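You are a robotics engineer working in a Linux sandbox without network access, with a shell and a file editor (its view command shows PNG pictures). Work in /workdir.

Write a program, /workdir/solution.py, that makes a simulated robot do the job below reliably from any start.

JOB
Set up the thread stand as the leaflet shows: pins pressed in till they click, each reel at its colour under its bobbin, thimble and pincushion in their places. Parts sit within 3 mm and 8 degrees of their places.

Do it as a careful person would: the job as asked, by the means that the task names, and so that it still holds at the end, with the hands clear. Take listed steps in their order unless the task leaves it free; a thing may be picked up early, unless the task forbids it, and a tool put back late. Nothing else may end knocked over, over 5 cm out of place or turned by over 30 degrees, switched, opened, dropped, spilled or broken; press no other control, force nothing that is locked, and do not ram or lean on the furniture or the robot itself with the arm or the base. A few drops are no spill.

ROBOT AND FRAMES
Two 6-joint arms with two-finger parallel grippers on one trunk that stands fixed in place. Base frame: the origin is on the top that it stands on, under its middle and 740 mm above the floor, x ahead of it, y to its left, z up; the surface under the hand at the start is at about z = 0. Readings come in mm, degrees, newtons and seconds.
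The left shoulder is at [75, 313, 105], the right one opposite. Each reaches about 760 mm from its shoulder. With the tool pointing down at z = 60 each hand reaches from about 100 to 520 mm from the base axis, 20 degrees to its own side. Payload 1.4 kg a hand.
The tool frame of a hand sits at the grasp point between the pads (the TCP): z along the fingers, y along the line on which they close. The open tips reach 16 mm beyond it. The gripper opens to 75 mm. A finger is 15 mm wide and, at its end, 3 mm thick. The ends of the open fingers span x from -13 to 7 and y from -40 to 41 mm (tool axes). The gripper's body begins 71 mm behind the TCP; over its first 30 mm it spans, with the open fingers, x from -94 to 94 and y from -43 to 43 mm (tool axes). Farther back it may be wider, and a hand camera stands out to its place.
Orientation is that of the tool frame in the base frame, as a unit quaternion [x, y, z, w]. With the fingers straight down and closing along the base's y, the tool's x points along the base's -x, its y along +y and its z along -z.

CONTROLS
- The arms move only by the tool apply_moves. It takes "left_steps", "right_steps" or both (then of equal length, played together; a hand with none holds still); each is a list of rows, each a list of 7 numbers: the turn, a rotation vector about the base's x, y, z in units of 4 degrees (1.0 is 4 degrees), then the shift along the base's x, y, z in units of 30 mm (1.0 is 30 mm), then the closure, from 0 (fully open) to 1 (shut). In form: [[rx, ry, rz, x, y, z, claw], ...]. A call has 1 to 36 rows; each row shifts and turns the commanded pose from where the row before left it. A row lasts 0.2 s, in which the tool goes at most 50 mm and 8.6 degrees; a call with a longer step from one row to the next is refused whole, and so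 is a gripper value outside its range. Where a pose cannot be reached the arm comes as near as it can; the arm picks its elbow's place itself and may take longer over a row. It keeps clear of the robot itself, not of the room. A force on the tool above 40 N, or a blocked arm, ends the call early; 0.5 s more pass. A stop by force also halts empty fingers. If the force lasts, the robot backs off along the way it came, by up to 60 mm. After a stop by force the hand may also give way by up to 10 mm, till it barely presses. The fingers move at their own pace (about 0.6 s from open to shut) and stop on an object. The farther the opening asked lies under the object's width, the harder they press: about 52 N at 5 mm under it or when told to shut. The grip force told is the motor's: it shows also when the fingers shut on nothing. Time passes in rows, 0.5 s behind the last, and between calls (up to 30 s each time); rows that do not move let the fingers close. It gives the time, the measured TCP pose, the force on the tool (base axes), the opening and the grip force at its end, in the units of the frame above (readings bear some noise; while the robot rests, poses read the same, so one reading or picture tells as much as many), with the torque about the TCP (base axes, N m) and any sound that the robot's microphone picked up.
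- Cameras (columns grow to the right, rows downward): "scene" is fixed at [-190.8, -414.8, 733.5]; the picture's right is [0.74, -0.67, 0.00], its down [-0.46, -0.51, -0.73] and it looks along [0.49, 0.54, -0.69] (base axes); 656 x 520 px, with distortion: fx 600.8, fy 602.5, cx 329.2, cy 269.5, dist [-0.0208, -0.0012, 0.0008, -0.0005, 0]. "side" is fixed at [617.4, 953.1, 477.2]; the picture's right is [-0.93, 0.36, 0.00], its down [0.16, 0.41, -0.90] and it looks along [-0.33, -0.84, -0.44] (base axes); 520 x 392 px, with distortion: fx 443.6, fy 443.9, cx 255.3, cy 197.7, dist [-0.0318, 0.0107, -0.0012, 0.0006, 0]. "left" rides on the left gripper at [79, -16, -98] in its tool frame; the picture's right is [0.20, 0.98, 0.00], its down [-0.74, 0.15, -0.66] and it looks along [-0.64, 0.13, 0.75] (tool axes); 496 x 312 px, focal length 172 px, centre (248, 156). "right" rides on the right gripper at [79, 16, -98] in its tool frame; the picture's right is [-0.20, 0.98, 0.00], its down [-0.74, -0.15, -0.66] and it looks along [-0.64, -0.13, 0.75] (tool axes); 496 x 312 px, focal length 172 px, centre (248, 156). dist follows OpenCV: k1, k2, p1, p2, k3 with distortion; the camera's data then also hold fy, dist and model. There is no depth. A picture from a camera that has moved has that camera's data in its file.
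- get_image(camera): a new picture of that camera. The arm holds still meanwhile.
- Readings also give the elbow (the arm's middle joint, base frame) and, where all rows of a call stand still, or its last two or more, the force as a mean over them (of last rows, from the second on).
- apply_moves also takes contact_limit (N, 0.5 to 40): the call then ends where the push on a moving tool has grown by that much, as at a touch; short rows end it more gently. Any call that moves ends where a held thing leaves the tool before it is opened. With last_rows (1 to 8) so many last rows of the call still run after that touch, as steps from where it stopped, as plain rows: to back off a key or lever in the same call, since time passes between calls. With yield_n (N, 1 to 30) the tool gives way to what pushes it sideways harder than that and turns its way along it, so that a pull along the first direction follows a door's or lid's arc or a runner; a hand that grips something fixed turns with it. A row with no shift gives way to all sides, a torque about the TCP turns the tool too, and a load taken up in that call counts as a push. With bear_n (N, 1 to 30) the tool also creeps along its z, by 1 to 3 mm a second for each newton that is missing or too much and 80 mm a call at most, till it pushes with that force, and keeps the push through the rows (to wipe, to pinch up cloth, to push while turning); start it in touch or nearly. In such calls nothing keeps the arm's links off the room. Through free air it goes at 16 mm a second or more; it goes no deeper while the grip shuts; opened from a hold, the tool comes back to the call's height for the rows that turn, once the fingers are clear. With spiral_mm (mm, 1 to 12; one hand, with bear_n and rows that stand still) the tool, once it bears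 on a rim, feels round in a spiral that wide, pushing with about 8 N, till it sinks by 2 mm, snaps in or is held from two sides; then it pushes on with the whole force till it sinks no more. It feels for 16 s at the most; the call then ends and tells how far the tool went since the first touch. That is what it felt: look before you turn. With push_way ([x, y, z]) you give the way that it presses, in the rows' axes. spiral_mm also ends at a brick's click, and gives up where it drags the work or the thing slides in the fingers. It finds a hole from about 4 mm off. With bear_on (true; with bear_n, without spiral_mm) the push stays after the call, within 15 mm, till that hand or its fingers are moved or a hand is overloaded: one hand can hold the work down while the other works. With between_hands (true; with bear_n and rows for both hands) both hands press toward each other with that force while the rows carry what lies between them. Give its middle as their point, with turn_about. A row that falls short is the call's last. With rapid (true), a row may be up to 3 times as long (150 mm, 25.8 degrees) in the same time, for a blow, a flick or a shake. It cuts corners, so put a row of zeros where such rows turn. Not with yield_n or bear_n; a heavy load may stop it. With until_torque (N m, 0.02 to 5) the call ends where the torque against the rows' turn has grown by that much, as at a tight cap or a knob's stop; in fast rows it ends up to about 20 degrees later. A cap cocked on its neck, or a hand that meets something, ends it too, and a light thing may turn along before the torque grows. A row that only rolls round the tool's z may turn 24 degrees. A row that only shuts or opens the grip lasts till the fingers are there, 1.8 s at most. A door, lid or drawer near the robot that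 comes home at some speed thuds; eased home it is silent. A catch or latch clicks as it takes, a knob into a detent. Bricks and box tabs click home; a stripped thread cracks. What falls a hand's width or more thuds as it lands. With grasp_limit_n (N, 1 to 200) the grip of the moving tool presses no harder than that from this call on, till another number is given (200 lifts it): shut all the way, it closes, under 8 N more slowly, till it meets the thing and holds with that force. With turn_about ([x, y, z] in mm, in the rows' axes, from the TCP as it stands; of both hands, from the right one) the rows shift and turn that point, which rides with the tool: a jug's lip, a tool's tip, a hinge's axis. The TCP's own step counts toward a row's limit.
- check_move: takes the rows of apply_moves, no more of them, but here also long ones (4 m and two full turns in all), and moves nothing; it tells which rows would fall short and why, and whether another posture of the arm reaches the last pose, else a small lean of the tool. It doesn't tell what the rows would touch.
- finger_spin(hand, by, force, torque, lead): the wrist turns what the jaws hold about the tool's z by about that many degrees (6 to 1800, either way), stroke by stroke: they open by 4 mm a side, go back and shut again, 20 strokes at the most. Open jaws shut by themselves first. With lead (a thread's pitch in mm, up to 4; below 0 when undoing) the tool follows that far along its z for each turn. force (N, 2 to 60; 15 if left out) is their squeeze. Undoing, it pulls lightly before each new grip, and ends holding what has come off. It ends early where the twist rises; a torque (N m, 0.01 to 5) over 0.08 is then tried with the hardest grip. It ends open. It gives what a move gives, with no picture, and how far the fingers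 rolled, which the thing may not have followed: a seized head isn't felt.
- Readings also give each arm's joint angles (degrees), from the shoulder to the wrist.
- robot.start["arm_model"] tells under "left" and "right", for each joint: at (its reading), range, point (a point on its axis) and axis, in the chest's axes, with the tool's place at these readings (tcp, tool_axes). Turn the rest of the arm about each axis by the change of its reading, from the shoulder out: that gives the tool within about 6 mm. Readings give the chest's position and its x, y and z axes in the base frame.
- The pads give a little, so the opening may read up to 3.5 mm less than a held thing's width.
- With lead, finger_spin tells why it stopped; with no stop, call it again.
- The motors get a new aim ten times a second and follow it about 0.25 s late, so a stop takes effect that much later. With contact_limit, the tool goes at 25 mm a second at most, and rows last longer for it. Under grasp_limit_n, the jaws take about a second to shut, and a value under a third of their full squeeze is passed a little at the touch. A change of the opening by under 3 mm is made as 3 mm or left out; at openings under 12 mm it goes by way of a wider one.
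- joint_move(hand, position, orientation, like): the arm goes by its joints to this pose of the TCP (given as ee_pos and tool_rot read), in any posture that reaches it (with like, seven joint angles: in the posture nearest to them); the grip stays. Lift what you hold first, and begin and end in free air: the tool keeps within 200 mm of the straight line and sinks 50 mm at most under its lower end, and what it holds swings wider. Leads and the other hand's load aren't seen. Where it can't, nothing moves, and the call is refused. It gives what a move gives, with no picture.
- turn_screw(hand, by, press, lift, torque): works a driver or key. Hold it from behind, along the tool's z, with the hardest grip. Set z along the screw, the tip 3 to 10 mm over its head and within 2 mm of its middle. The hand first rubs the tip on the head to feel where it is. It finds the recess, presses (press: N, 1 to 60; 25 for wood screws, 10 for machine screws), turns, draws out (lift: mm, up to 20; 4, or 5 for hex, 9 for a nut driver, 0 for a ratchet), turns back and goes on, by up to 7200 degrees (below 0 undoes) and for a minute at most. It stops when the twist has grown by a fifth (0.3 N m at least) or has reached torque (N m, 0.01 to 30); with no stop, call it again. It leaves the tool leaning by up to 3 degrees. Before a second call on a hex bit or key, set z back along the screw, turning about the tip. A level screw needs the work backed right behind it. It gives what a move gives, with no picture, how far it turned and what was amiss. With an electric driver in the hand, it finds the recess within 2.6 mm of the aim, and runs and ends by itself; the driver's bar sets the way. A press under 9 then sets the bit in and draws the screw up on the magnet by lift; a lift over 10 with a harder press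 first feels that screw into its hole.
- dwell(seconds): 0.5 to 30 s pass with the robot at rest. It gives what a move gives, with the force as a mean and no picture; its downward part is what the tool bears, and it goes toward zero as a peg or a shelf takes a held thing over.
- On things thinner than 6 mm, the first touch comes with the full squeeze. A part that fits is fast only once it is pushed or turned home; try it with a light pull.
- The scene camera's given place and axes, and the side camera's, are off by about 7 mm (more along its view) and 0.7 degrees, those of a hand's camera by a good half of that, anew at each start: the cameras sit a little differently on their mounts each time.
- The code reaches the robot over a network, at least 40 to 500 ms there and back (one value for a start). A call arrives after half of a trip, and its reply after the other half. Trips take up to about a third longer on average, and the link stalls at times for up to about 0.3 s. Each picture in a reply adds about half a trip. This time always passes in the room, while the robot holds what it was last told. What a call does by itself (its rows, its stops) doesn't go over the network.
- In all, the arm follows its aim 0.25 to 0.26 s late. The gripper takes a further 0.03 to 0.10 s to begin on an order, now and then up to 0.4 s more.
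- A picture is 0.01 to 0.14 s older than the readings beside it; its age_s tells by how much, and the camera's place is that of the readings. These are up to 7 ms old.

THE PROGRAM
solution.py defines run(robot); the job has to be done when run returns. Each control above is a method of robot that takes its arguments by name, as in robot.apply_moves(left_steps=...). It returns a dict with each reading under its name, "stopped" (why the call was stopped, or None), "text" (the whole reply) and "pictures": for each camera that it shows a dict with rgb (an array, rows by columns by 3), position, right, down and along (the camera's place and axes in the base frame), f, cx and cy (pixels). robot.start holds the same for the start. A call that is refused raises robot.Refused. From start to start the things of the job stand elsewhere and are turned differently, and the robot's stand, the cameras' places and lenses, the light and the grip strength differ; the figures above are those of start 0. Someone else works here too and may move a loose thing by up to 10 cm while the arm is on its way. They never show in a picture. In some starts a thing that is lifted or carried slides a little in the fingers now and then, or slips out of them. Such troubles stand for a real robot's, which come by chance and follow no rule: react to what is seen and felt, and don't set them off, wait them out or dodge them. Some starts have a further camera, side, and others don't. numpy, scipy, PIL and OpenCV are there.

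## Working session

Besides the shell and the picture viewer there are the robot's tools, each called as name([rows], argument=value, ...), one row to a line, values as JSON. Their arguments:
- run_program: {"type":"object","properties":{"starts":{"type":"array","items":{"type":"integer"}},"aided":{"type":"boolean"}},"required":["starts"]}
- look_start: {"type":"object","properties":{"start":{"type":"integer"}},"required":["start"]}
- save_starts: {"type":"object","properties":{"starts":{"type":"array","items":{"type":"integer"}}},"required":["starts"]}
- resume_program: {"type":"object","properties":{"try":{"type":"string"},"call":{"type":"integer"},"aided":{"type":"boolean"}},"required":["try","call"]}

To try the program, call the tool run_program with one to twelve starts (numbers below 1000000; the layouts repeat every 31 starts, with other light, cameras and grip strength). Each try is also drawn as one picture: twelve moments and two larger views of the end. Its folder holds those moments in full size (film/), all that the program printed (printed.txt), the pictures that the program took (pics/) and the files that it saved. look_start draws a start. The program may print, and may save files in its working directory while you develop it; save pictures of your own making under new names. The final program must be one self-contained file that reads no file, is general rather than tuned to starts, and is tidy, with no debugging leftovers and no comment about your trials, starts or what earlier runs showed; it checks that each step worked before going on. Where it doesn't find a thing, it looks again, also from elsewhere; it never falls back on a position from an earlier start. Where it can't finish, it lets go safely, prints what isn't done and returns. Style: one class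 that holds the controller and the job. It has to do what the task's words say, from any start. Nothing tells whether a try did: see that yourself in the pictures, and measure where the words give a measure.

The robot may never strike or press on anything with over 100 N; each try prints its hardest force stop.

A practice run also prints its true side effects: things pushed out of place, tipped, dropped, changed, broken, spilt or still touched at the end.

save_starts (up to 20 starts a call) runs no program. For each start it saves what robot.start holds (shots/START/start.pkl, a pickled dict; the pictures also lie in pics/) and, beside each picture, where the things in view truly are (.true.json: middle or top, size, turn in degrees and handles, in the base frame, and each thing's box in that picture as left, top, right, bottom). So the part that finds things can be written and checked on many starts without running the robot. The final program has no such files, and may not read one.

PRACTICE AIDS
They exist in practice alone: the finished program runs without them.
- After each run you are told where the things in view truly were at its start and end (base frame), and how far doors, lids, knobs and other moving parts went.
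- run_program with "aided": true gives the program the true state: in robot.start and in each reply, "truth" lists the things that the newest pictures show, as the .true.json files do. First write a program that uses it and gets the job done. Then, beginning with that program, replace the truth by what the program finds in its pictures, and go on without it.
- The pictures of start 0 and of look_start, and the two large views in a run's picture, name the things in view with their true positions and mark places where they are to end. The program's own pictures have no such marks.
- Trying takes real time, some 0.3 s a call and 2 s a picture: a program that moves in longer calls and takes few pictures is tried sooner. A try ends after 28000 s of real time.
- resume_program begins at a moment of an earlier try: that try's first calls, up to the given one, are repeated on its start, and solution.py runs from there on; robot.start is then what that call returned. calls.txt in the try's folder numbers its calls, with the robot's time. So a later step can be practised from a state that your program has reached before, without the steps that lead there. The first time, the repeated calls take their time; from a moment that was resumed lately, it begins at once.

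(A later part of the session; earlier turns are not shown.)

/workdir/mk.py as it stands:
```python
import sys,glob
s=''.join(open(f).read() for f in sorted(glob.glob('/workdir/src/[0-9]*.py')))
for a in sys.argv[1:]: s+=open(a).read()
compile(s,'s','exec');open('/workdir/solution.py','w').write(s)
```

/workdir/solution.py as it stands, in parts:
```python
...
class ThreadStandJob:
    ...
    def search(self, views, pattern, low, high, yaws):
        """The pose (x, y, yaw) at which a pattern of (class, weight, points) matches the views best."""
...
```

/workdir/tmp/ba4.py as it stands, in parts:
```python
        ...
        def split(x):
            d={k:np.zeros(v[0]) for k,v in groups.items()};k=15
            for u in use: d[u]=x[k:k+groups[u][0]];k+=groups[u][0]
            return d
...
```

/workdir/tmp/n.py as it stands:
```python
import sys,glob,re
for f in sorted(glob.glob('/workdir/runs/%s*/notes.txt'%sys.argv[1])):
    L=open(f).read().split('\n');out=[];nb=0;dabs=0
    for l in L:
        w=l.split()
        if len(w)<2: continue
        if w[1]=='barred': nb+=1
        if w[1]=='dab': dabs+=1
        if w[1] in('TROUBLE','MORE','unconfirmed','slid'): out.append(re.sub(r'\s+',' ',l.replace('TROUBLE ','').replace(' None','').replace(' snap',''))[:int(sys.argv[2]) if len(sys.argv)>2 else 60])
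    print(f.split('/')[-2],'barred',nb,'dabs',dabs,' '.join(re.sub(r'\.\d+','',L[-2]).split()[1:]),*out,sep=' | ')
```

run_program(starts=[290,291,292,293,294,295,296,297,298,299])

```text
start 290: the program ran to its end; ended at 1128 s after 727 calls; force stops 0; side effects: none; picture: runs/044_start290/film.png
truly, at the start (base frame, mm): thread stand middle [340.0, 235.0, 24.0], turned -174.0 degrees; red cotton reel middle [450.0, 562.0, 21.0], turned 126.0 degrees; red wound bobbin middle [223.0, 40.0, 6.0], turned -168.0 degrees; yellow cotton reel middle [158.0, 414.0, 21.0], turned -107.0 degrees; yellow wound bobbin middle [305.0, -162.0, 6.0], turned -137.0 degrees; green cotton reel middle [341.0, 578.0, 21.0], turned 0.0 degrees; green wound bobbin middle [108.0, 164.0, 6.0], turned -128.0 degrees; blue cotton reel middle [366.0, 425.0, 21.0], turned 177.0 degrees; blue wound bobbin middle [166.0, 33.0, 6.0], turned -80.0 degrees; purple cotton reel middle [471.0, 446.0, 21.0], turned -42.0 degrees; purple wound bobbin middle [71.0, 26.0, 6.0], turned -33.0 degrees; pink cotton reel middle [170.0, 655.0, 21.0], turned -116.0 degrees; pink wound bobbin middle [285.0, 14.0, 6.0], turned 69.0 degrees; steel thimble middle [205.0, 488.0, 11.0], turned 138.0 degrees; red pincushion middle [93.0, 439.0, 19.0], turned -125.0 degrees; brass reel pin middle [370.0, 51.0, 48.0], turned -88.0 degrees
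truly, at the end (base frame, mm): thread stand middle [340.0, 235.0, 24.0], turned -174.0 degrees; red cotton reel middle [440.0, 281.0, 47.0], turned 158.0 degrees; red wound bobbin middle [439.0, 280.0, 74.0], turned -108.0 degrees; yellow cotton reel middle [375.0, 272.0, 47.0], turned -122.0 degrees; yellow wound bobbin middle [375.0, 273.0, 74.0], turned -77.0 degrees; green cotton reel middle [311.0, 265.0, 47.0], turned 7.0 degrees; green wound bobbin middle [312.0, 265.0, 74.0], turned -99.0 degrees; blue cotton reel middle [448.0, 208.0, 71.0], turned 139.0 degrees; blue wound bobbin middle [447.0, 208.0, 98.0], turned -27.0 degrees; purple cotton reel middle [384.0, 200.0, 71.0], turned -79.0 degrees; purple wound bobbin middle [383.0, 199.0, 98.0], turned 12.0 degrees; pink cotton reel middle [319.0, 193.0, 71.0], turned 154.0 degrees; pink wound bobbin middle [319.0, 193.0, 98.0], turned 99.0 degrees; steel thimble middle [239.0, 261.0, 35.0], turned 107.0 degrees; red pincushion middle [249.0, 188.0, 57.0], turned 78.0 degrees; brass reel pin middle [440.0, 281.0, 50.0], turned -51.0 degrees

start 291: the program ran to its end; ended at 1404 s after 799 calls; force stops 0; side effects: none; picture: runs/044_start291/film.png
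truly, at the start (base frame, mm): thread stand middle [241.0, 7.0, 24.0], turned 86.0 degrees; red cotton reel middle [358.0, 307.0, 21.0], turned -134.0 degrees; red wound bobbin middle [147.0, -335.0, 6.0], turned 12.0 degrees; yellow cotton reel middle [422.0, 251.0, 21.0], turned -74.0 degrees; yellow wound bobbin middle [266.0, -372.0, 6.0], turned -85.0 degrees; green cotton reel middle [440.0, 323.0, 21.0], turned -109.0 degrees; green wound bobbin middle [94.0, -59.0, 6.0], turned -162.0 degrees; blue cotton reel middle [158.0, 200.0, 21.0], turned 105.0 degrees; blue wound bobbin middle [196.0, -201.0, 6.0], turned -86.0 degrees; purple cotton reel middle [379.0, 169.0, 21.0], turned 68.0 degrees; purple wound bobbin middle [250.0, -311.0, 6.0], turned -2.0 degrees; pink cotton reel middle [377.0, 368.0, 21.0], turned -20.0 degrees; pink wound bobbin middle [360.0, -73.0, 6.0], turned 173.0 degrees; steel thimble middle [110.0, 111.0, 11.0], turned -113.0 degrees; red pincushion middle [191.0, 280.0, 19.0], turned -130.0 degrees; brass reel pin middle [355.0, -241.0, 48.0], turned -108.0 degrees
truly, at the end (base frame, mm): thread stand middle [241.0, 7.0, 24.0], turned 86.0 degrees; red cotton reel middle [268.0, -99.0, 47.0], turned -178.0 degrees; red wound bobbin middle [267.0, -99.0, 74.0], turned 35.0 degrees; yellow cotton reel middle [273.0, -35.0, 47.0], turned -113.0 degrees; yellow wound bobbin middle [272.0, -35.0, 74.0], turned 4.0 degrees; green cotton reel middle [277.0, 30.0, 47.0], turned -161.0 degrees; green wound bobbin middle [276.0, 31.0, 74.0], turned -130.0 degrees; blue cotton reel middle [194.0, -95.0, 71.0], turned 136.0 degrees; blue wound bobbin middle [195.0, -94.0, 98.0], turned -56.0 degrees; purple cotton reel middle [199.0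, -30.0, 71.0], turned 23.0 degrees; purple wound bobbin middle [198.0, -30.0, 98.0], turned 76.0 degrees; pink cotton reel middle [203.0, 34.0, 71.0], turned -89.0 degrees; pink wound bobbin middle [203.0, 34.0, 98.0], turned -156.0 degrees; steel thimble middle [285.0, 101.0, 35.0], turned -135.0 degrees; red pincushion middle [211.0, 106.0, 57.0], turned 166.0 degrees; brass reel pin middle [267.0, -99.0, 50.0], turned -93.0 degrees

start 292: the program ran to its end; ended at 1347 s after 737 calls; force stops 0; side effects: none; picture: runs/044_start292/film.png
truly, at the start (base frame, mm): thread stand middle [276.0, 126.0, 24.0], turned 82.0 degrees; red cotton reel middle [369.0, 416.0, 21.0], turned -74.0 degrees; red wound bobbin middle [93.0, -127.0, 6.0], turned -11.0 degrees; yellow cotton reel middle [347.0, 365.0, 21.0], turned -168.0 degrees; yellow wound bobbin middle [144.0, -224.0, 6.0], turned -159.0 degrees; green cotton reel middle [456.0, 503.0, 21.0], turned 169.0 degrees; green wound bobbin middle [101.0, 38.0, 6.0], turned -56.0 degrees; blue cotton reel middle [146.0, 271.0, 21.0], turned 93.0 degrees; blue wound bobbin middle [249.0, -130.0, 6.0], turned -111.0 degrees; purple cotton reel middle [455.0, 294.0, 21.0], turned -13.0 degrees; purple wound bobbin middle [87.0, -14.0, 6.0], turned 29.0 degrees; pink cotton reel middle [381.0, 496.0, 21.0], turned -174.0 degrees; pink wound bobbin middle [249.0, -75.0, 6.0], turned -112.0 degrees; steel thimble middle [274.0, 374.0, 11.0], turned -141.0 degrees; red pincushion middle [167.0, 431.0, 19.0], turned -99.0 degrees; brass reel pin middle [348.0, -77.0, 48.0], turned -80.0 degrees
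truly, at the end (base frame, mm): thread stand middle [276.0, 126.0, 24.0], turned 82.0 degrees; red cotton reel middle [294.0, 17.0, 47.0], turned -144.0 degrees; red wound bobbin middle [293.0, 18.0, 74.0], turned 25.0 degrees; yellow cotton reel middle [303.0, 82.0, 47.0], turned 134.0 degrees; yellow wound bobbin middle [304.0, 83.0, 74.0], turned 128.0 degrees; green cotton reel middle [312.0, 146.0, 47.0], turned 110.0 degrees; green wound bobbin middle [312.0, 146.0, 74.0], turned -101.0 degrees; blue cotton reel middle [221.0, 28.0, 71.0], turned -109.0 degrees; blue wound bobbin middle [221.0, 27.0, 98.0], turned -89.0 degrees; purple cotton reel middle [230.0, 92.0, 71.0], turned -67.0 degrees; purple wound bobbin middle [230.0, 92.0, 98.0], turned -83.0 degrees; pink cotton reel middle [240.0, 156.0, 71.0], turned 117.0 degrees; pink wound bobbin middle [239.0, 157.0, 98.0], turned -90.0 degrees; steel thimble middle [327.0, 217.0, 35.0], turned -180.0 degrees; red pincushion middle [252.0, 228.0, 57.0], turned 163.0 degrees; brass reel pin middle [294.0, 18.0, 50.0], turned -51.0 degrees

start 293: the program ran to its end; ended at 1241 s after 751 calls; force stops 0; side effects: none; picture: runs/044_start293/film.png
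truly, at the start (base frame, mm): thread stand middle [256.0, 100.0, 24.0], turned 7.0 degrees; red cotton reel middle [377.0, 327.0, 21.0], turned -158.0 degrees; red wound bobbin middle [329.0, -321.0, 6.0], turned -23.0 degrees; yellow cotton reel middle [264.0, 386.0, 21.0], turned -35.0 degrees; yellow wound bobbin middle [209.0, -186.0, 6.0], turned 156.0 degrees; green cotton reel middle [486.0, 417.0, 21.0], turned 158.0 degrees; green wound bobbin middle [203.0, -38.0, 6.0], turned -12.0 degrees; blue cotton reel middle [410.0, 233.0, 21.0], turned -41.0 degrees; blue wound bobbin middle [328.0, -32.0, 6.0], turned -133.0 degrees; purple cotton reel middle [345.0, 278.0, 21.0], turned 91.0 degrees; purple wound bobbin middle [80.0, -52.0, 6.0], turned 168.0 degrees; pink cotton reel middle [292.0, 321.0, 21.0], turned -36.0 degrees; pink wound bobbin middle [265.0, -104.0, 6.0], turned 74.0 degrees; steel thimble middle [144.0, 271.0, 11.0], turned -53.0 degrees; red pincushion middle [203.0, 367.0, 19.0], turned -92.0 degrees; brass reel pin middle [400.0, -123.0, 48.0], turned -114.0 degrees
truly, at the end (base frame, mm): thread stand middle [256.0, 100.0, 24.0], turned 7.0 degrees; red cotton reel middle [157.0, 55.0, 47.0], turned 127.0 degrees; red wound bobbin middle [157.0, 54.0, 74.0], turned 60.0 degrees; yellow cotton reel middle [221.0, 63.0, 47.0], turned -117.0 degrees; yellow wound bobbin middle [220.0, 62.0, 74.0], turned -150.0 degrees; green cotton reel middle [285.0, 71.0, 47.0], turned 97.0 degrees; green wound bobbin middle [285.0, 71.0, 74.0], turned 3.0 degrees; blue cotton reel middle [147.0, 127.0, 71.0], turned -101.0 degrees; blue wound bobbin middle [147.0, 128.0, 98.0], turned -147.0 degrees; purple cotton reel middle [211.0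, 136.0, 71.0], turned -9.0 degrees; purple wound bobbin middle [211.0, 136.0, 98.0], turned -160.0 degrees; pink cotton reel middle [276.0, 144.0, 71.0], turned -81.0 degrees; pink wound bobbin middle [275.0, 144.0, 98.0], turned 105.0 degrees; steel thimble middle [356.0, 75.0, 35.0], turned 180.0 degrees; red pincushion middle [348.0, 149.0, 57.0], turned -175.0 degrees; brass reel pin middle [156.0, 54.0, 50.0], turned -65.0 degrees

start 294: the program ran to its end; ended at 1250 s after 730 calls; force stops 0; side effects: none; picture: runs/044_start294/film.png
truly, at the start (base frame, mm): thread stand middle [224.0, 28.0, 24.0], turned -12.0 degrees; red cotton reel middle [542.0, 229.0, 21.0], turned 104.0 degrees; red wound bobbin middle [154.0, -328.0, 6.0], turned 9.0 degrees; yellow cotton reel middle [257.0, 281.0, 21.0], turned -96.0 degrees; yellow wound bobbin middle [269.0, -330.0, 6.0], turned 87.0 degrees; green cotton reel middle [371.0, 320.0, 21.0], turned 6.0 degrees; green wound bobbin middle [248.0, -218.0, 6.0], turned 150.0 degrees; blue cotton reel middle [419.0, 130.0, 21.0], turned 149.0 degrees; blue wound bobbin middle [329.0, -186.0, 6.0], turned 123.0 degrees; purple cotton reel middle [345.0, 196.0, 21.0], turned 60.0 degrees; purple wound bobbin middle [306.0, -289.0, 6.0], turned -128.0 degrees; pink cotton reel middle [434.0, 298.0, 21.0], turned -5.0 degrees; pink wound bobbin middle [203.0, -126.0, 6.0], turned 78.0 degrees; steel thimble middle [296.0, 231.0, 11.0], turned -58.0 degrees; red pincushion middle [195.0, 323.0, 19.0], turned -64.0 degrees; brass reel pin middle [384.0, -234.0, 48.0], turned -80.0 degrees
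truly, at the end (base frame, mm): thread stand middle [224.0, 28.0, 24.0], turned -12.0 degrees; red cotton reel middle [114.0, 17.0, 47.0], turned 40.0 degrees; red wound bobbin middle [113.0, 16.0, 74.0], turned 64.0 degrees; yellow cotton reel middle [177.0, 3.0, 47.0], turned -165.0 degrees; yellow wound bobbin middle [177.0, 2.0, 74.0], turned 173.0 degrees; green cotton reel middle [241.0, -11.0, 47.0], turned -57.0 degrees; green wound bobbin middle [241.0, -11.0, 74.0], turned -163.0 degrees; blue cotton reel middle [129.0, 89.0, 71.0], turned 104.0 degrees; blue wound bobbin middle [129.0, 89.0, 98.0], turned -174.0 degrees; purple cotton reel middle [192.0, 76.0, 71.0], turned 22.0 degrees; purple wound bobbin middle [193.0, 75.0, 98.0], turned -53.0 degrees; pink cotton reel middle [257.0, 62.0, 71.0], turned -54.0 degrees; pink wound bobbin middle [256.0, 62.0, 98.0], turned 86.0 degrees; steel thimble middle [312.0, -28.0, 35.0], turned -97.0 degrees; red pincushion middle [325.0, 43.0, 57.0], turned -146.0 degrees; brass reel pin middle [113.0, 16.0, 50.0], turned -14.0 degrees

start 295: the program ran to its end; ended at 1220 s after 692 calls; force stops 0; side effects: none; picture: runs/044_start295/film.png
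truly, at the start (base frame, mm): thread stand middle [315.0, -5.0, 24.0], turned 177.0 degrees; red cotton reel middle [330.0, 169.0, 21.0], turned -118.0 degrees; red wound bobbin middle [324.0, -263.0, 6.0], turned -163.0 degrees; yellow cotton reel middle [250.0, 287.0, 21.0], turned -115.0 degrees; yellow wound bobbin middle [233.0, -335.0, 6.0], turned 99.0 degrees; green cotton reel middle [484.0, 326.0, 21.0], turned 79.0 degrees; green wound bobbin middle [190.0, -318.0, 6.0], turned 33.0 degrees; blue cotton reel middle [252.0, 165.0, 21.0], turned 28.0 degrees; blue wound bobbin middle [340.0, -195.0, 6.0], turned 141.0 degrees; purple cotton reel middle [346.0, 292.0, 21.0], turned 118.0 degrees; purple wound bobbin middle [212.0, -173.0, 6.0], turned 45.0 degrees; pink cotton reel middle [125.0, 395.0, 21.0], turned -176.0 degrees; pink wound bobbin middle [163.0, -147.0, 6.0], turned -14.0 degrees; steel thimble middle [58.0, 123.0, 11.0], turned -122.0 degrees; red pincushion middle [160.0, 289.0, 19.0], turned -60.0 degrees; brass reel pin middle [404.0, -214.0, 48.0], turned -95.0 degrees
truly, at the end (base frame, mm): thread stand middle [315.0, -5.0, 24.0], turned 177.0 degrees; red cotton reel middle [422.0, 24.0, 47.0], turned -162.0 degrees; red wound bobbin middle [422.0, 22.0, 74.0], turned -127.0 degrees; yellow cotton reel middle [358.0, 27.0, 47.0], turned 137.0 degrees; yellow wound bobbin middle [357.0, 26.0, 74.0], turned 170.0 degrees; green cotton reel middle [293.0, 30.0, 47.0], turned -19.0 degrees; green wound bobbin middle [291.0, 29.0, 74.0], turned 125.0 degrees; blue cotton reel middle [418.0, -52.0, 71.0], turned -3.0 degrees; blue wound bobbin middle [418.0, -52.0, 98.0], turned 155.0 degrees; purple cotton reel middle [353.0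, -48.0, 71.0], turned 65.0 degrees; purple wound bobbin middle [351.0, -48.0, 98.0], turned 55.0 degrees; pink cotton reel middle [287.0, -43.0, 71.0], turned 19.0 degrees; pink wound bobbin middle [287.0, -44.0, 98.0], turned 2.0 degrees; steel thimble middle [220.0, 38.0, 35.0], turned -121.0 degrees; red pincushion middle [217.0, -36.0, 57.0], turned 150.0 degrees; brass reel pin middle [422.0, 23.0, 50.0], turned -71.0 degrees

start 296: the program ran to its end; ended at 1766 s after 1486 calls; force stops 0; side effects: none; picture: runs/044_start296/film.png
truly, at the start (base frame, mm): thread stand middle [258.0, -180.0, 24.0], turned 91.0 degrees; red cotton reel middle [441.0, 141.0, 21.0], turned -3.0 degrees; red wound bobbin middle [102.0, -631.0, 6.0], turned -58.0 degrees; yellow cotton reel middle [348.0, 64.0, 21.0], turned -86.0 degrees; yellow wound bobbin middle [282.0, -598.0, 6.0], turned -42.0 degrees; green cotton reel middle [513.0, 179.0, 21.0], turned 30.0 degrees; green wound bobbin middle [108.0, -365.0, 6.0], turned 134.0 degrees; blue cotton reel middle [256.0, 0.0, 21.0], turned 5.0 degrees; blue wound bobbin middle [150.0, -422.0, 6.0], turned -61.0 degrees; purple cotton reel middle [459.0, -148.0, 21.0], turned -161.0 degrees; purple wound bobbin middle [196.0, -430.0, 6.0], turned 67.0 degrees; pink cotton reel middle [227.0, 135.0, 21.0], turned 167.0 degrees; pink wound bobbin middle [274.0, -391.0, 6.0], turned 80.0 degrees; steel thimble middle [98.0, -101.0, 11.0], turned 154.0 degrees; red pincushion middle [115.0, 82.0, 19.0], turned -78.0 degrees; brass reel pin middle [384.0, -333.0, 48.0], turned -96.0 degrees
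truly, at the end (base frame, mm): thread stand middle [258.0, -180.0, 24.0], turned 91.0 degrees; red cotton reel middle [293.0, -284.0, 47.0], turned -48.0 degrees; red wound bobbin middle [292.0, -284.0, 74.0], turned 24.0 degrees; yellow cotton reel middle [291.0, -219.0, 47.0], turned -125.0 degrees; yellow wound bobbin middle [291.0, -220.0, 74.0], turned 25.0 degrees; green cotton reel middle [292.0, -154.0, 47.0], turned -2.0 degrees; green wound bobbin middle [291.0, -154.0, 74.0], turned -132.0 degrees; blue cotton reel middle [218.0, -286.0, 71.0], turned -54.0 degrees; blue wound bobbin middle [219.0, -286.0, 98.0], turned 25.0 degrees; purple cotton reel middle [218.0, -220.0, 71.0], turned -161.0 degrees; purple wound bobbin middle [219.0, -221.0, 98.0], turned 141.0 degrees; pink cotton reel middle [217.0, -156.0, 71.0], turned 136.0 degrees; pink wound bobbin middle [218.0, -155.0, 98.0], turned 140.0 degrees; steel thimble middle [295.0, -82.0, 35.0], turned 124.0 degrees; red pincushion middle [219.0, -84.0, 57.0], turned -107.0 degrees; brass reel pin middle [293.0, -284.0, 50.0], turned -88.0 degrees

start 297: the program ran to its end; ended at 1251 s after 783 calls; force stops 0; side effects: none; picture: runs/044_start297/film.png
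truly, at the start (base frame, mm): thread stand middle [253.0, 186.0, 24.0], turned -3.0 degrees; red cotton reel middle [370.0, 540.0, 21.0], turned 149.0 degrees; red wound bobbin middle [92.0, -142.0, 6.0], turned 13.0 degrees; yellow cotton reel middle [401.0, 468.0, 21.0], turned -39.0 degrees; yellow wound bobbin middle [197.0, -129.0, 6.0], turned 117.0 degrees; green cotton reel middle [331.0, 648.0, 21.0], turned -41.0 degrees; green wound bobbin middle [103.0, -16.0, 6.0], turned 126.0 degrees; blue cotton reel middle [152.0, 402.0, 21.0], turned 81.0 degrees; blue wound bobbin middle [205.0, -58.0, 6.0], turned -166.0 degrees; purple cotton reel middle [329.0, 434.0, 21.0], turned 78.0 degrees; purple wound bobbin middle [214.0, -8.0, 6.0], turned -108.0 degrees; pink cotton reel middle [254.0, 654.0, 21.0], turned -51.0 degrees; pink wound bobbin middle [280.0, 17.0, 6.0], turned -98.0 degrees; steel thimble middle [167.0, 332.0, 11.0], turned 17.0 degrees; red pincushion middle [179.0, 536.0, 19.0], turned -71.0 degrees; brass reel pin middle [346.0, 8.0, 48.0], turned -75.0 degrees
truly, at the end (base frame, mm): thread stand middle [253.0, 186.0, 24.0], turned -3.0 degrees; red cotton reel middle [147.0, 158.0, 47.0], turned 59.0 degrees; red wound bobbin middle [145.0, 158.0, 74.0], turned 59.0 degrees; yellow cotton reel middle [211.0, 154.0, 47.0], turned -113.0 degrees; yellow wound bobbin middle [211.0, 155.0, 74.0], turned 146.0 degrees; green cotton reel middle [275.0, 152.0, 47.0], turned -165.0 degrees; green wound bobbin middle [275.0, 152.0, 74.0], turned 172.0 degrees; blue cotton reel middle [150.0, 231.0, 71.0], turned -50.0 degrees; blue wound bobbin middle [150.0, 231.0, 98.0], turned -115.0 degrees; purple cotton reel middle [215.0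, 228.0, 71.0], turned 25.0 degrees; purple wound bobbin middle [215.0, 228.0, 98.0], turned -62.0 degrees; pink cotton reel middle [280.0, 225.0, 71.0], turned -125.0 degrees; pink wound bobbin middle [280.0, 226.0, 98.0], turned -67.0 degrees; steel thimble middle [348.0, 144.0, 35.0], turned -87.0 degrees; red pincushion middle [351.0, 219.0, 57.0], turned -155.0 degrees; brass reel pin middle [146.0, 158.0, 50.0], turned -84.0 degrees

start 298: the program ran to its end; ended at 1142 s after 699 calls; force stops 0; side effects: none; picture: runs/044_start298/film.png
truly, at the start (base frame, mm): thread stand middle [280.0, 208.0, 24.0], turned 154.0 degrees; red cotton reel middle [412.0, 367.0, 21.0], turned 17.0 degrees; red wound bobbin middle [95.0, -150.0, 6.0], turned -122.0 degrees; yellow cotton reel middle [194.0, 394.0, 21.0], turned 130.0 degrees; yellow wound bobbin middle [192.0, -158.0, 6.0], turned -50.0 degrees; green cotton reel middle [467.0, 612.0, 21.0], turned 162.0 degrees; green wound bobbin middle [80.0, 71.0, 6.0], turned 133.0 degrees; blue cotton reel middle [331.0, 390.0, 21.0], turned -45.0 degrees; blue wound bobbin middle [181.0, 52.0, 6.0], turned -79.0 degrees; purple cotton reel middle [362.0, 480.0, 21.0], turned -176.0 degrees; purple wound bobbin middle [134.0, -28.0, 6.0], turned 26.0 degrees; pink cotton reel middle [309.0, 523.0, 21.0], turned 87.0 degrees; pink wound bobbin middle [248.0, 40.0, 6.0], turned -108.0 degrees; steel thimble middle [280.0, 442.0, 11.0], turned 126.0 degrees; red pincushion middle [130.0, 445.0, 19.0], turned -98.0 degrees; brass reel pin middle [390.0, -31.0, 48.0], turned -122.0 degrees
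truly, at the end (base frame, mm): thread stand middle [280.0, 208.0, 24.0], turned 154.0 degrees; red cotton reel middle [389.0, 192.0, 47.0], turned 30.0 degrees; red wound bobbin middle [388.0, 193.0, 74.0], turned -53.0 degrees; yellow cotton reel middle [331.0, 221.0, 47.0], turned 161.0 degrees; yellow wound bobbin middle [331.0, 221.0, 74.0], turned 11.0 degrees; green cotton reel middle [272.0, 248.0, 47.0], turned 139.0 degrees; green wound bobbin middle [272.0, 249.0, 74.0], turned -166.0 degrees; blue cotton reel middle [357.0, 126.0, 71.0], turned -89.0 degrees; blue wound bobbin middle [356.0, 126.0, 98.0], turned -49.0 degrees; purple cotton reel middle [298.0, 154.0, 71.0], turned 121.0 degrees; purple wound bobbin middle [297.0, 154.0, 98.0], turned 67.0 degrees; pink cotton reel middle [240.0, 183.0, 71.0], turned 20.0 degrees; pink wound bobbin middle [241.0, 183.0, 98.0], turned -85.0 degrees; steel thimble middle [210.0, 285.0, 35.0], turned 112.0 degrees; red pincushion middle [177.0, 217.0, 57.0], turned 98.0 degrees; brass reel pin middle [389.0, 192.0, 49.0], turned -91.0 degrees

start 299: the program ran to its end; ended at 1484 s after 781 calls; force stops 0; side effects: none; picture: runs/044_start299/film.png
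truly, at the start (base frame, mm): thread stand middle [268.0, 199.0, 24.0], turned 174.0 degrees; red cotton reel middle [282.0, 445.0, 21.0], turned -30.0 degrees; yellow cotton reel middle [357.0, 567.0, 21.0], turned 112.0 degrees; yellow wound bobbin middle [217.0, -110.0, 6.0], turned 19.0 degrees; green cotton reel middle [417.0, 596.0, 21.0], turned 144.0 degrees; green wound bobbin middle [-16.0, 72.0, 6.0], turned 15.0 degrees; blue cotton reel middle [331.0, 371.0, 21.0], turned -60.0 degrees; blue wound bobbin middle [119.0, 84.0, 6.0], turned 2.0 degrees; purple cotton reel middle [394.0, 354.0, 21.0], turned 121.0 degrees; purple wound bobbin middle [43.0, 124.0, 6.0], turned 180.0 degrees; pink cotton reel middle [209.0, 668.0, 21.0], turned -102.0 degrees; pink wound bobbin middle [258.0, 7.0, 6.0], turned -110.0 degrees; steel thimble middle [121.0, 365.0, 11.0], turned 73.0 degrees; red pincushion middle [59.0, 538.0, 19.0], turned -114.0 degrees; brass reel pin middle [365.0, 24.0, 48.0], turned -95.0 degrees; brass reel pin middle [361.0, -26.0, 48.0], turned -95.0 degrees
truly, at the end (base frame, mm): thread stand middle [268.0, 199.0, 24.0], turned 174.0 degrees; red cotton reel middle [377.0, 221.0, 47.0], turned -23.0 degrees; red wound bobbin middle [375.0, 221.0, 74.0], turned -151.0 degrees; yellow cotton reel middle [312.0, 228.0, 47.0], turned 110.0 degrees; yellow wound bobbin middle [310.0, 228.0, 74.0], turned 72.0 degrees; green cotton reel middle [247.0, 234.0, 47.0], turned 153.0 degrees; green wound bobbin middle [246.0, 233.0, 74.0], turned -74.0 degrees; blue cotton reel middle [368.0, 149.0, 71.0], turned -105.0 degrees; blue wound bobbin middle [368.0, 149.0, 98.0], turned 46.0 degrees; purple cotton reel middle [304.0, 155.0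, 71.0], turned 83.0 degrees; purple wound bobbin middle [303.0, 155.0, 98.0], turned -159.0 degrees; pink cotton reel middle [239.0, 162.0, 71.0], turned 160.0 degrees; pink wound bobbin middle [239.0, 160.0, 98.0], turned -80.0 degrees; steel thimble middle [176.0, 246.0, 35.0], turned 121.0 degrees; red pincushion middle [169.0, 171.0, 57.0], turned 126.0 degrees; brass reel pin middle [376.0, 221.0, 50.0], turned -64.0 degrees
```

```bash
cd /workdir && cp solution.py tmp/solution_044.py; cat runs/044_start*/printed.txt | head; ls runs/044_start296; python - <<'E'
import re,collections
L=open('runs/044_start296/calls.txt').read().split('\n')
print(L[0][:200]);print(L[5][:300]);print(L[500][:300])
names=[re.search(r'(apply_moves|check_move|get_image|joint_move|dwell)',l) for l in L]
names=[n[1] if n else '' for n in names]
print(collections.Counter(names))
for k in range(0,len(L),100): print(k,dict(collections.Counter(names[k:k+100])))
E
```

```text
calls.txt
film
film.png
pics
printed.txt
solution.py
1 0.8 s joint_move
6 8.5 s joint_move
501 794.3 s get_image
Counter({'apply_moves': 690, 'check_move': 554, 'get_image': 236, 'joint_move': 5, '': 1})
0 {'joint_move': 2, 'get_image': 29, 'apply_moves': 44, 'check_move': 25}
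100 {'apply_moves': 69, 'check_move': 7, 'get_image': 24}
200 {'apply_moves': 72, 'get_image': 23, 'check_move': 5}
300 {'check_move': 9, 'apply_moves': 64, 'get_image': 27}
400 {'apply_moves': 66, 'get_image': 26, 'check_move': 8}
500 {'get_image': 17, 'check_move': 35, 'apply_moves': 48}
600 {'check_move': 60, 'apply_moves': 32, 'get_image': 8}
700 {'apply_moves': 28, 'get_image': 3, 'joint_move': 1, 'check_move': 68}
800 {'apply_moves': 28, 'check_move': 70, 'get_image': 2}
900 {'apply_moves': 43, 'check_move': 43, 'get_image': 14}
1000 {'get_image': 18, 'apply_moves': 41, 'check_move': 40, 'joint_move': 1}
1100 {'check_move': 73, 'apply_moves': 25, 'get_image': 2}
1200 {'check_move': 68, 'apply_moves': 30, 'get_image': 2}
1300 {'check_move': 35, 'apply_moves': 48, 'get_image': 16, 'joint_move': 1}
1400 {'apply_moves': 52, 'get_image': 25, 'check_move': 8, '': 1}
```

View /workdir/runs/044_start296/film.png

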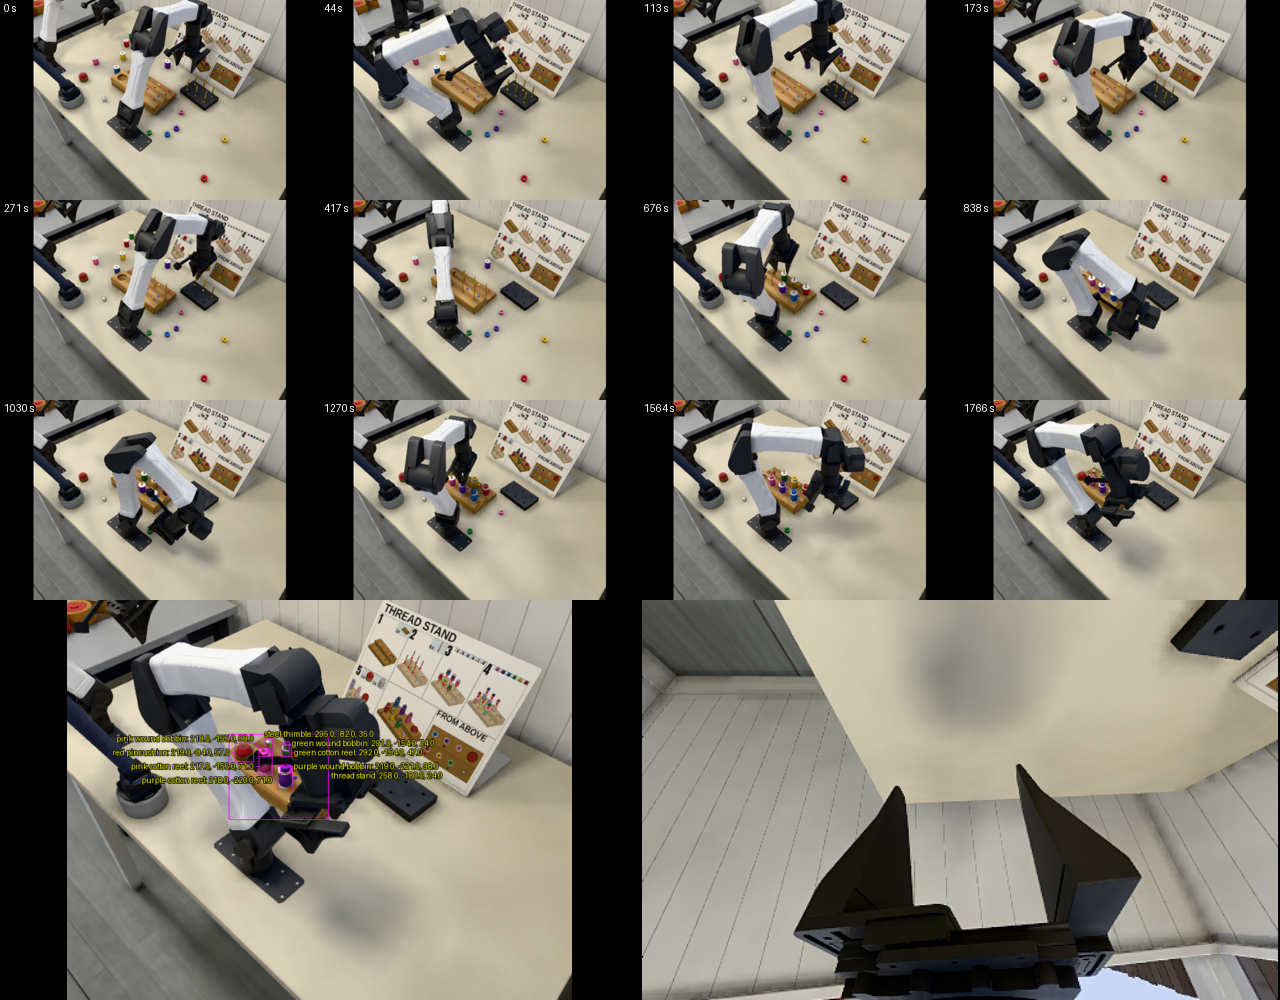

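```bash
cd /workdir && for d in runs/0[34]*_start*; do s=${d##*start}; if [ $((s%31)) = 17 ]; then echo $d $(wc -l < $d/calls.txt) $(grep -c barred $d/notes.txt 2>/dev/null); fi; done; echo; for d in runs/04[0-2]*_start*; do echo -n "${d##*/}:$(grep -c check_move $d/calls.txt) "; done
```

```text
runs/032_start110 745 26
runs/041_start265 773 1
runs/044_start296 1485

040_start186:90 040_start187:74 040_start188:75 040_start189:80 040_start190:80 040_start192:78 040_start193:100 040_start195:92 040_start211:98 040_start242:99 041_start253:67 041_start256:78 041_start258:79 041_start259:70 041_start260:75 041_start261:73 041_start262:162 041_start263:74 041_start264:76 041_start265:75 042_start266:74 042_start267:77 042_start268:102 042_start269:77 042_start270:71 042_start271:87 042_start272:70 042_start274:96 042_start275:80 042_start276:108 
```

```bash
cd /workdir && python mk.py src/dev.py && echo ok
```

```text
ok
```

run_program(starts=[296,327])

```text
start 296: the program ran to its end; ended at 1231 s after 781 calls; force stops 0; side effects: none; picture: runs/045_start296/film.png
truly, at the start (base frame, mm): thread stand middle [258.0, -180.0, 24.0], turned 91.0 degrees; red cotton reel middle [441.0, 141.0, 21.0], turned -3.0 degrees; red wound bobbin middle [102.0, -631.0, 6.0], turned -58.0 degrees; yellow cotton reel middle [348.0, 64.0, 21.0], turned -86.0 degrees; yellow wound bobbin middle [282.0, -598.0, 6.0], turned -42.0 degrees; green cotton reel middle [513.0, 179.0, 21.0], turned 30.0 degrees; green wound bobbin middle [108.0, -365.0, 6.0], turned 134.0 degrees; blue cotton reel middle [256.0, 0.0, 21.0], turned 5.0 degrees; blue wound bobbin middle [150.0, -422.0, 6.0], turned -61.0 degrees; purple cotton reel middle [459.0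, -148.0, 21.0], turned -161.0 degrees; purple wound bobbin middle [196.0, -430.0, 6.0], turned 67.0 degrees; pink cotton reel middle [227.0, 135.0, 21.0], turned 167.0 degrees; pink wound bobbin middle [274.0, -391.0, 6.0], turned 80.0 degrees; steel thimble middle [98.0, -101.0, 11.0], turned 154.0 degrees; red pincushion middle [115.0, 82.0, 19.0], turned -78.0 degrees; brass reel pin middle [384.0, -333.0, 48.0], turned -96.0 degrees
truly, at the end (base frame, mm): thread stand middle [258.0, -180.0, 24.0], turned 91.0 degrees; red cotton reel middle [293.0, -284.0, 47.0], turned -48.0 degrees; red wound bobbin middle [293.0, -284.0, 74.0], turned 24.0 degrees; yellow cotton reel middle [292.0, -219.0, 47.0], turned -124.0 degrees; yellow wound bobbin middle [292.0, -219.0, 74.0], turned 26.0 degrees; green cotton reel middle [292.0, -154.0, 47.0], turned -9.0 degrees; green wound bobbin middle [291.0, -154.0, 74.0], turned 173.0 degrees; blue cotton reel middle [219.0, -285.0, 71.0], turned -56.0 degrees; blue wound bobbin middle [220.0, -286.0, 98.0], turned 19.0 degrees; purple cotton reel middle [218.0, -220.0, 71.0], turned -162.0 degrees; purple wound bobbin middle [218.0, -221.0, 98.0], turned 143.0 degrees; pink cotton reel middle [216.0, -155.0, 71.0], turned 137.0 degrees; pink wound bobbin middle [217.0, -155.0, 98.0], turned 140.0 degrees; steel thimble middle [294.0, -83.0, 35.0], turned 131.0 degrees; red pincushion middle [219.0, -84.0, 57.0], turned -107.0 degrees; brass reel pin middle [294.0, -284.0, 49.0], turned -87.0 degrees

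start 327: the program ran to its end; ended at 1489 s after 701 calls; force stops 0; side effects: none; picture: runs/045_start327/film.png
truly, at the start (base frame, mm): thread stand middle [258.0, -180.0, 24.0], turned 91.0 degrees; red cotton reel middle [441.0, 141.0, 21.0], turned -3.0 degrees; red wound bobbin middle [102.0, -631.0, 6.0], turned -58.0 degrees; yellow cotton reel middle [348.0, 64.0, 21.0], turned -86.0 degrees; yellow wound bobbin middle [282.0, -598.0, 6.0], turned -42.0 degrees; green cotton reel middle [513.0, 179.0, 21.0], turned 30.0 degrees; green wound bobbin middle [108.0, -365.0, 6.0], turned 134.0 degrees; blue cotton reel middle [256.0, 0.0, 21.0], turned 5.0 degrees; blue wound bobbin middle [150.0, -422.0, 6.0], turned -61.0 degrees; purple cotton reel middle [459.0, -148.0, 21.0], turned -161.0 degrees; purple wound bobbin middle [196.0, -430.0, 6.0], turned 67.0 degrees; pink cotton reel middle [227.0, 135.0, 21.0], turned 167.0 degrees; pink wound bobbin middle [274.0, -391.0, 6.0], turned 80.0 degrees; steel thimble middle [98.0, -101.0, 11.0], turned 154.0 degrees; red pincushion middle [115.0, 82.0, 19.0], turned -78.0 degrees; brass reel pin middle [384.0, -333.0, 48.0], turned -96.0 degrees
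truly, at the end (base frame, mm): thread stand middle [258.0, -180.0, 24.0], turned 91.0 degrees; red cotton reel middle [293.0, -284.0, 47.0], turned -47.0 degrees; yellow cotton reel middle [293.0, -219.0, 47.0], turned -125.0 degrees; yellow wound bobbin middle [293.0, -220.0, 74.0], turned 25.0 degrees; green cotton reel middle [292.0, -154.0, 47.0], turned 0.0 degrees; blue cotton reel middle [219.0, -285.0, 71.0], turned -54.0 degrees; blue wound bobbin middle [220.0, -286.0, 98.0], turned 22.0 degrees; purple cotton reel middle [218.0, -220.0, 71.0], turned -161.0 degrees; purple wound bobbin middle [219.0, -220.0, 98.0], turned 141.0 degrees; pink cotton reel middle [218.0, -155.0, 71.0], turned 127.0 degrees; pink wound bobbin middle [219.0, -155.0, 98.0], turned 140.0 degrees; steel thimble middle [294.0, -82.0, 35.0], turned 131.0 degrees; red pincushion middle [219.0, -83.0, 57.0], turned -108.0 degrees; brass reel pin middle [293.0, -284.0, 50.0], turned -88.0 degrees; brass reel pin middle [293.0, -219.0, 50.0], turned -65.0 degrees; brass reel pin middle [291.0, -154.0, 50.0], turned -51.0 degrees
```

```bash
cd /workdir && cat runs/045_start*/printed.txt; python tmp/n.py 045 170 | head -40; grep -h "confirm" runs/045_start327/notes.txt | tail -9; grep -c barred runs/045_start*/notes.txt; grep -h "in between" runs/045_start*/notes.txt | head; ls runs/045_start327/film runs/045_start327/pics | tail -8
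```

```text
045_start296 | barred | 0 | dabs | 25 | real 859 cpu 110 MB 224
045_start327 | barred | 2 | dabs | 20 | real 924 cpu 108 MB 223 | #447 RuntimeError('it left the fingers') stopped in row 3 (right hand): the held thing left the tool; the commanded pose is now the measured one
#695 confirm red bobbin [ 0.4 -0.2  0. ] 1.12
#695 confirm yellow bobbin [ 0.87 -0.91  0.  ] 1.04
#695 confirm green bobbin [-0.24  0.14  0.  ] 1.07
#695 confirm blue bobbin [ 0.37 -1.14  0.  ] 0.94
#695 confirm purple bobbin [ 0.69 -0.27  0.  ] 0.85
#695 confirm pink bobbin [ 1.5  -0.11  0.  ] 0.90
#695 confirm the thimble [-0.21 -0.14  0.  ] 1.21
#695 confirm the pincushion [ 0.1  -0.02  0.  ] 5.00
#698 confirm the pincushion [-0.47  0.64  0.  ] 1.20
runs/045_start296/notes.txt:0
runs/045_start327/notes.txt:2
745_right.json
745_right.png
750_right.json
750_right.png
753_right.json
753_right.png
756_right.json
756_right.png
```

View /workdir/runs/045_start327/film.png

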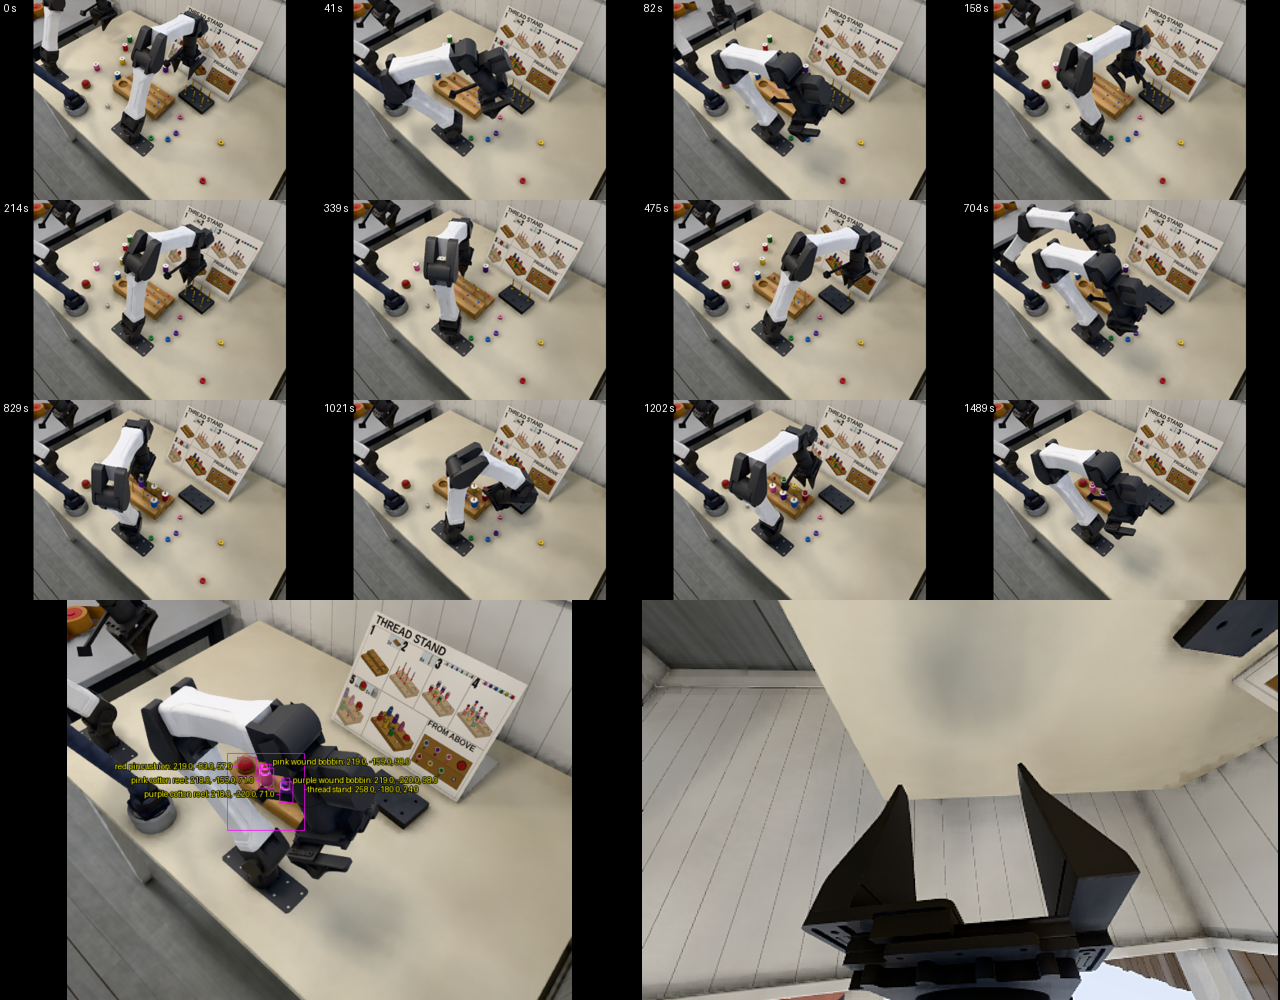

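```bash
cd /workdir && python - <<'E'
import cv2,glob,numpy as np
fs=sorted(glob.glob('runs/045_start327/pics/*_right.png'))[-4:]
print(fs)
im=[cv2.resize(cv2.imread(f),None,fx=1.3,fy=1.3) for f in fs]
cv2.imwrite('tmp/a.png',np.vstack([np.hstack(im[:2]),np.hstack(im[2:])]))
E
cat tmp/v.py | head -20; sed -n '445,452p' runs/045_start327/calls.txt; grep -n -A8 "^#447" runs/045_start327/notes.txt | cut -c1-200
```

```text
['runs/045_start327/pics/745_right.png', 'runs/045_start327/pics/750_right.png', 'runs/045_start327/pics/753_right.png', 'runs/045_start327/pics/756_right.png']
import sys;sys.path[:0]=['/workdir/lib']
from dev import *
run=sys.argv[1];calls=list(map(int,sys.argv[2].split(',')));box=tuple(map(int,sys.argv[3].split(','))) if len(sys.argv)>3 else None;sc=float(sys.argv[4]) if len(sys.argv)>4 else 1.3
ims=[]
for J,name,pic in snaps(run,calls):
    v=J.look(name);im=draw(J,v,sc if name in SIDES else sc*.6,box if name in SIDES else None,solids=False) if os.environ.get('RAW')!='1' else cv2.resize(pic['rgb'][box[1]:box[3],box[0]:box[2]] if box and name in SIDES else pic['rgb'],None,fx=sc,fy=sc,interpolation=cv2.INTER_CUBIC)
    cv2.putText(im,f'{J.n} {name}',(5,18),0,.6,(255,255,0),2);ims.append(im)
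H,W=max(i.shape[0] for i in ims),max(i.shape[1] for i in ims);n=max(1,min(len(ims),int(1950//W)))
ims=[np.pad(i,((0,H-i.shape[0]),(0,W-i.shape[1]),(0,0))) for i in ims];ims+=[0*ims[0]]*(-len(ims)%n)
cv2.imwrite('tmp/a.png',np.concatenate([np.concatenate(ims[k:k+n],1) for k in range(0,len(ims),n)])[...,::-1])
445 937.2 s get_image
446 938.1 s check_move
447 939.8 s apply_moves
448 941.0 s joint_move
449 945.0 s dwell
450 946.9 s apply_moves
451 947.6 s check_move
452 951.2 s apply_moves
192:#447 TROUBLE RuntimeError('it left the fingers') stopped in row 3 (right hand): the held thing left the tool; the commanded pose is now the measured one snap
193-#462 ways 7.5261426 7.316148 7.553932 7.206662
194-#462 track red bobbin [  98.49 -625.09   10.28] 4 7.553932 [  99.   -624.92    9.68] [ 0.26 -0.97 -0.  ]
195-#466 plan red bobbin 5.91 right [ 0.18 -0.68 -0.71] [0. 0. 1.] 37 [ 100.55 -630.72   10.5 ] [-0.26  0.97  0.  ]
196-#469 take 18.00 0 [-0.6  -0.36  0.65]
197-#471 take 0 0 [ 0.13  0.23 -0.62]
198-#472 shut 19.70
199-#474 load [-0.   -0.09 -0.86  0.03  0.29 -0.24] 0.7747229
200-#474 stance 1.03 [0.1  0.71 0.69] [ 0.09  0.69 -0.72]
```

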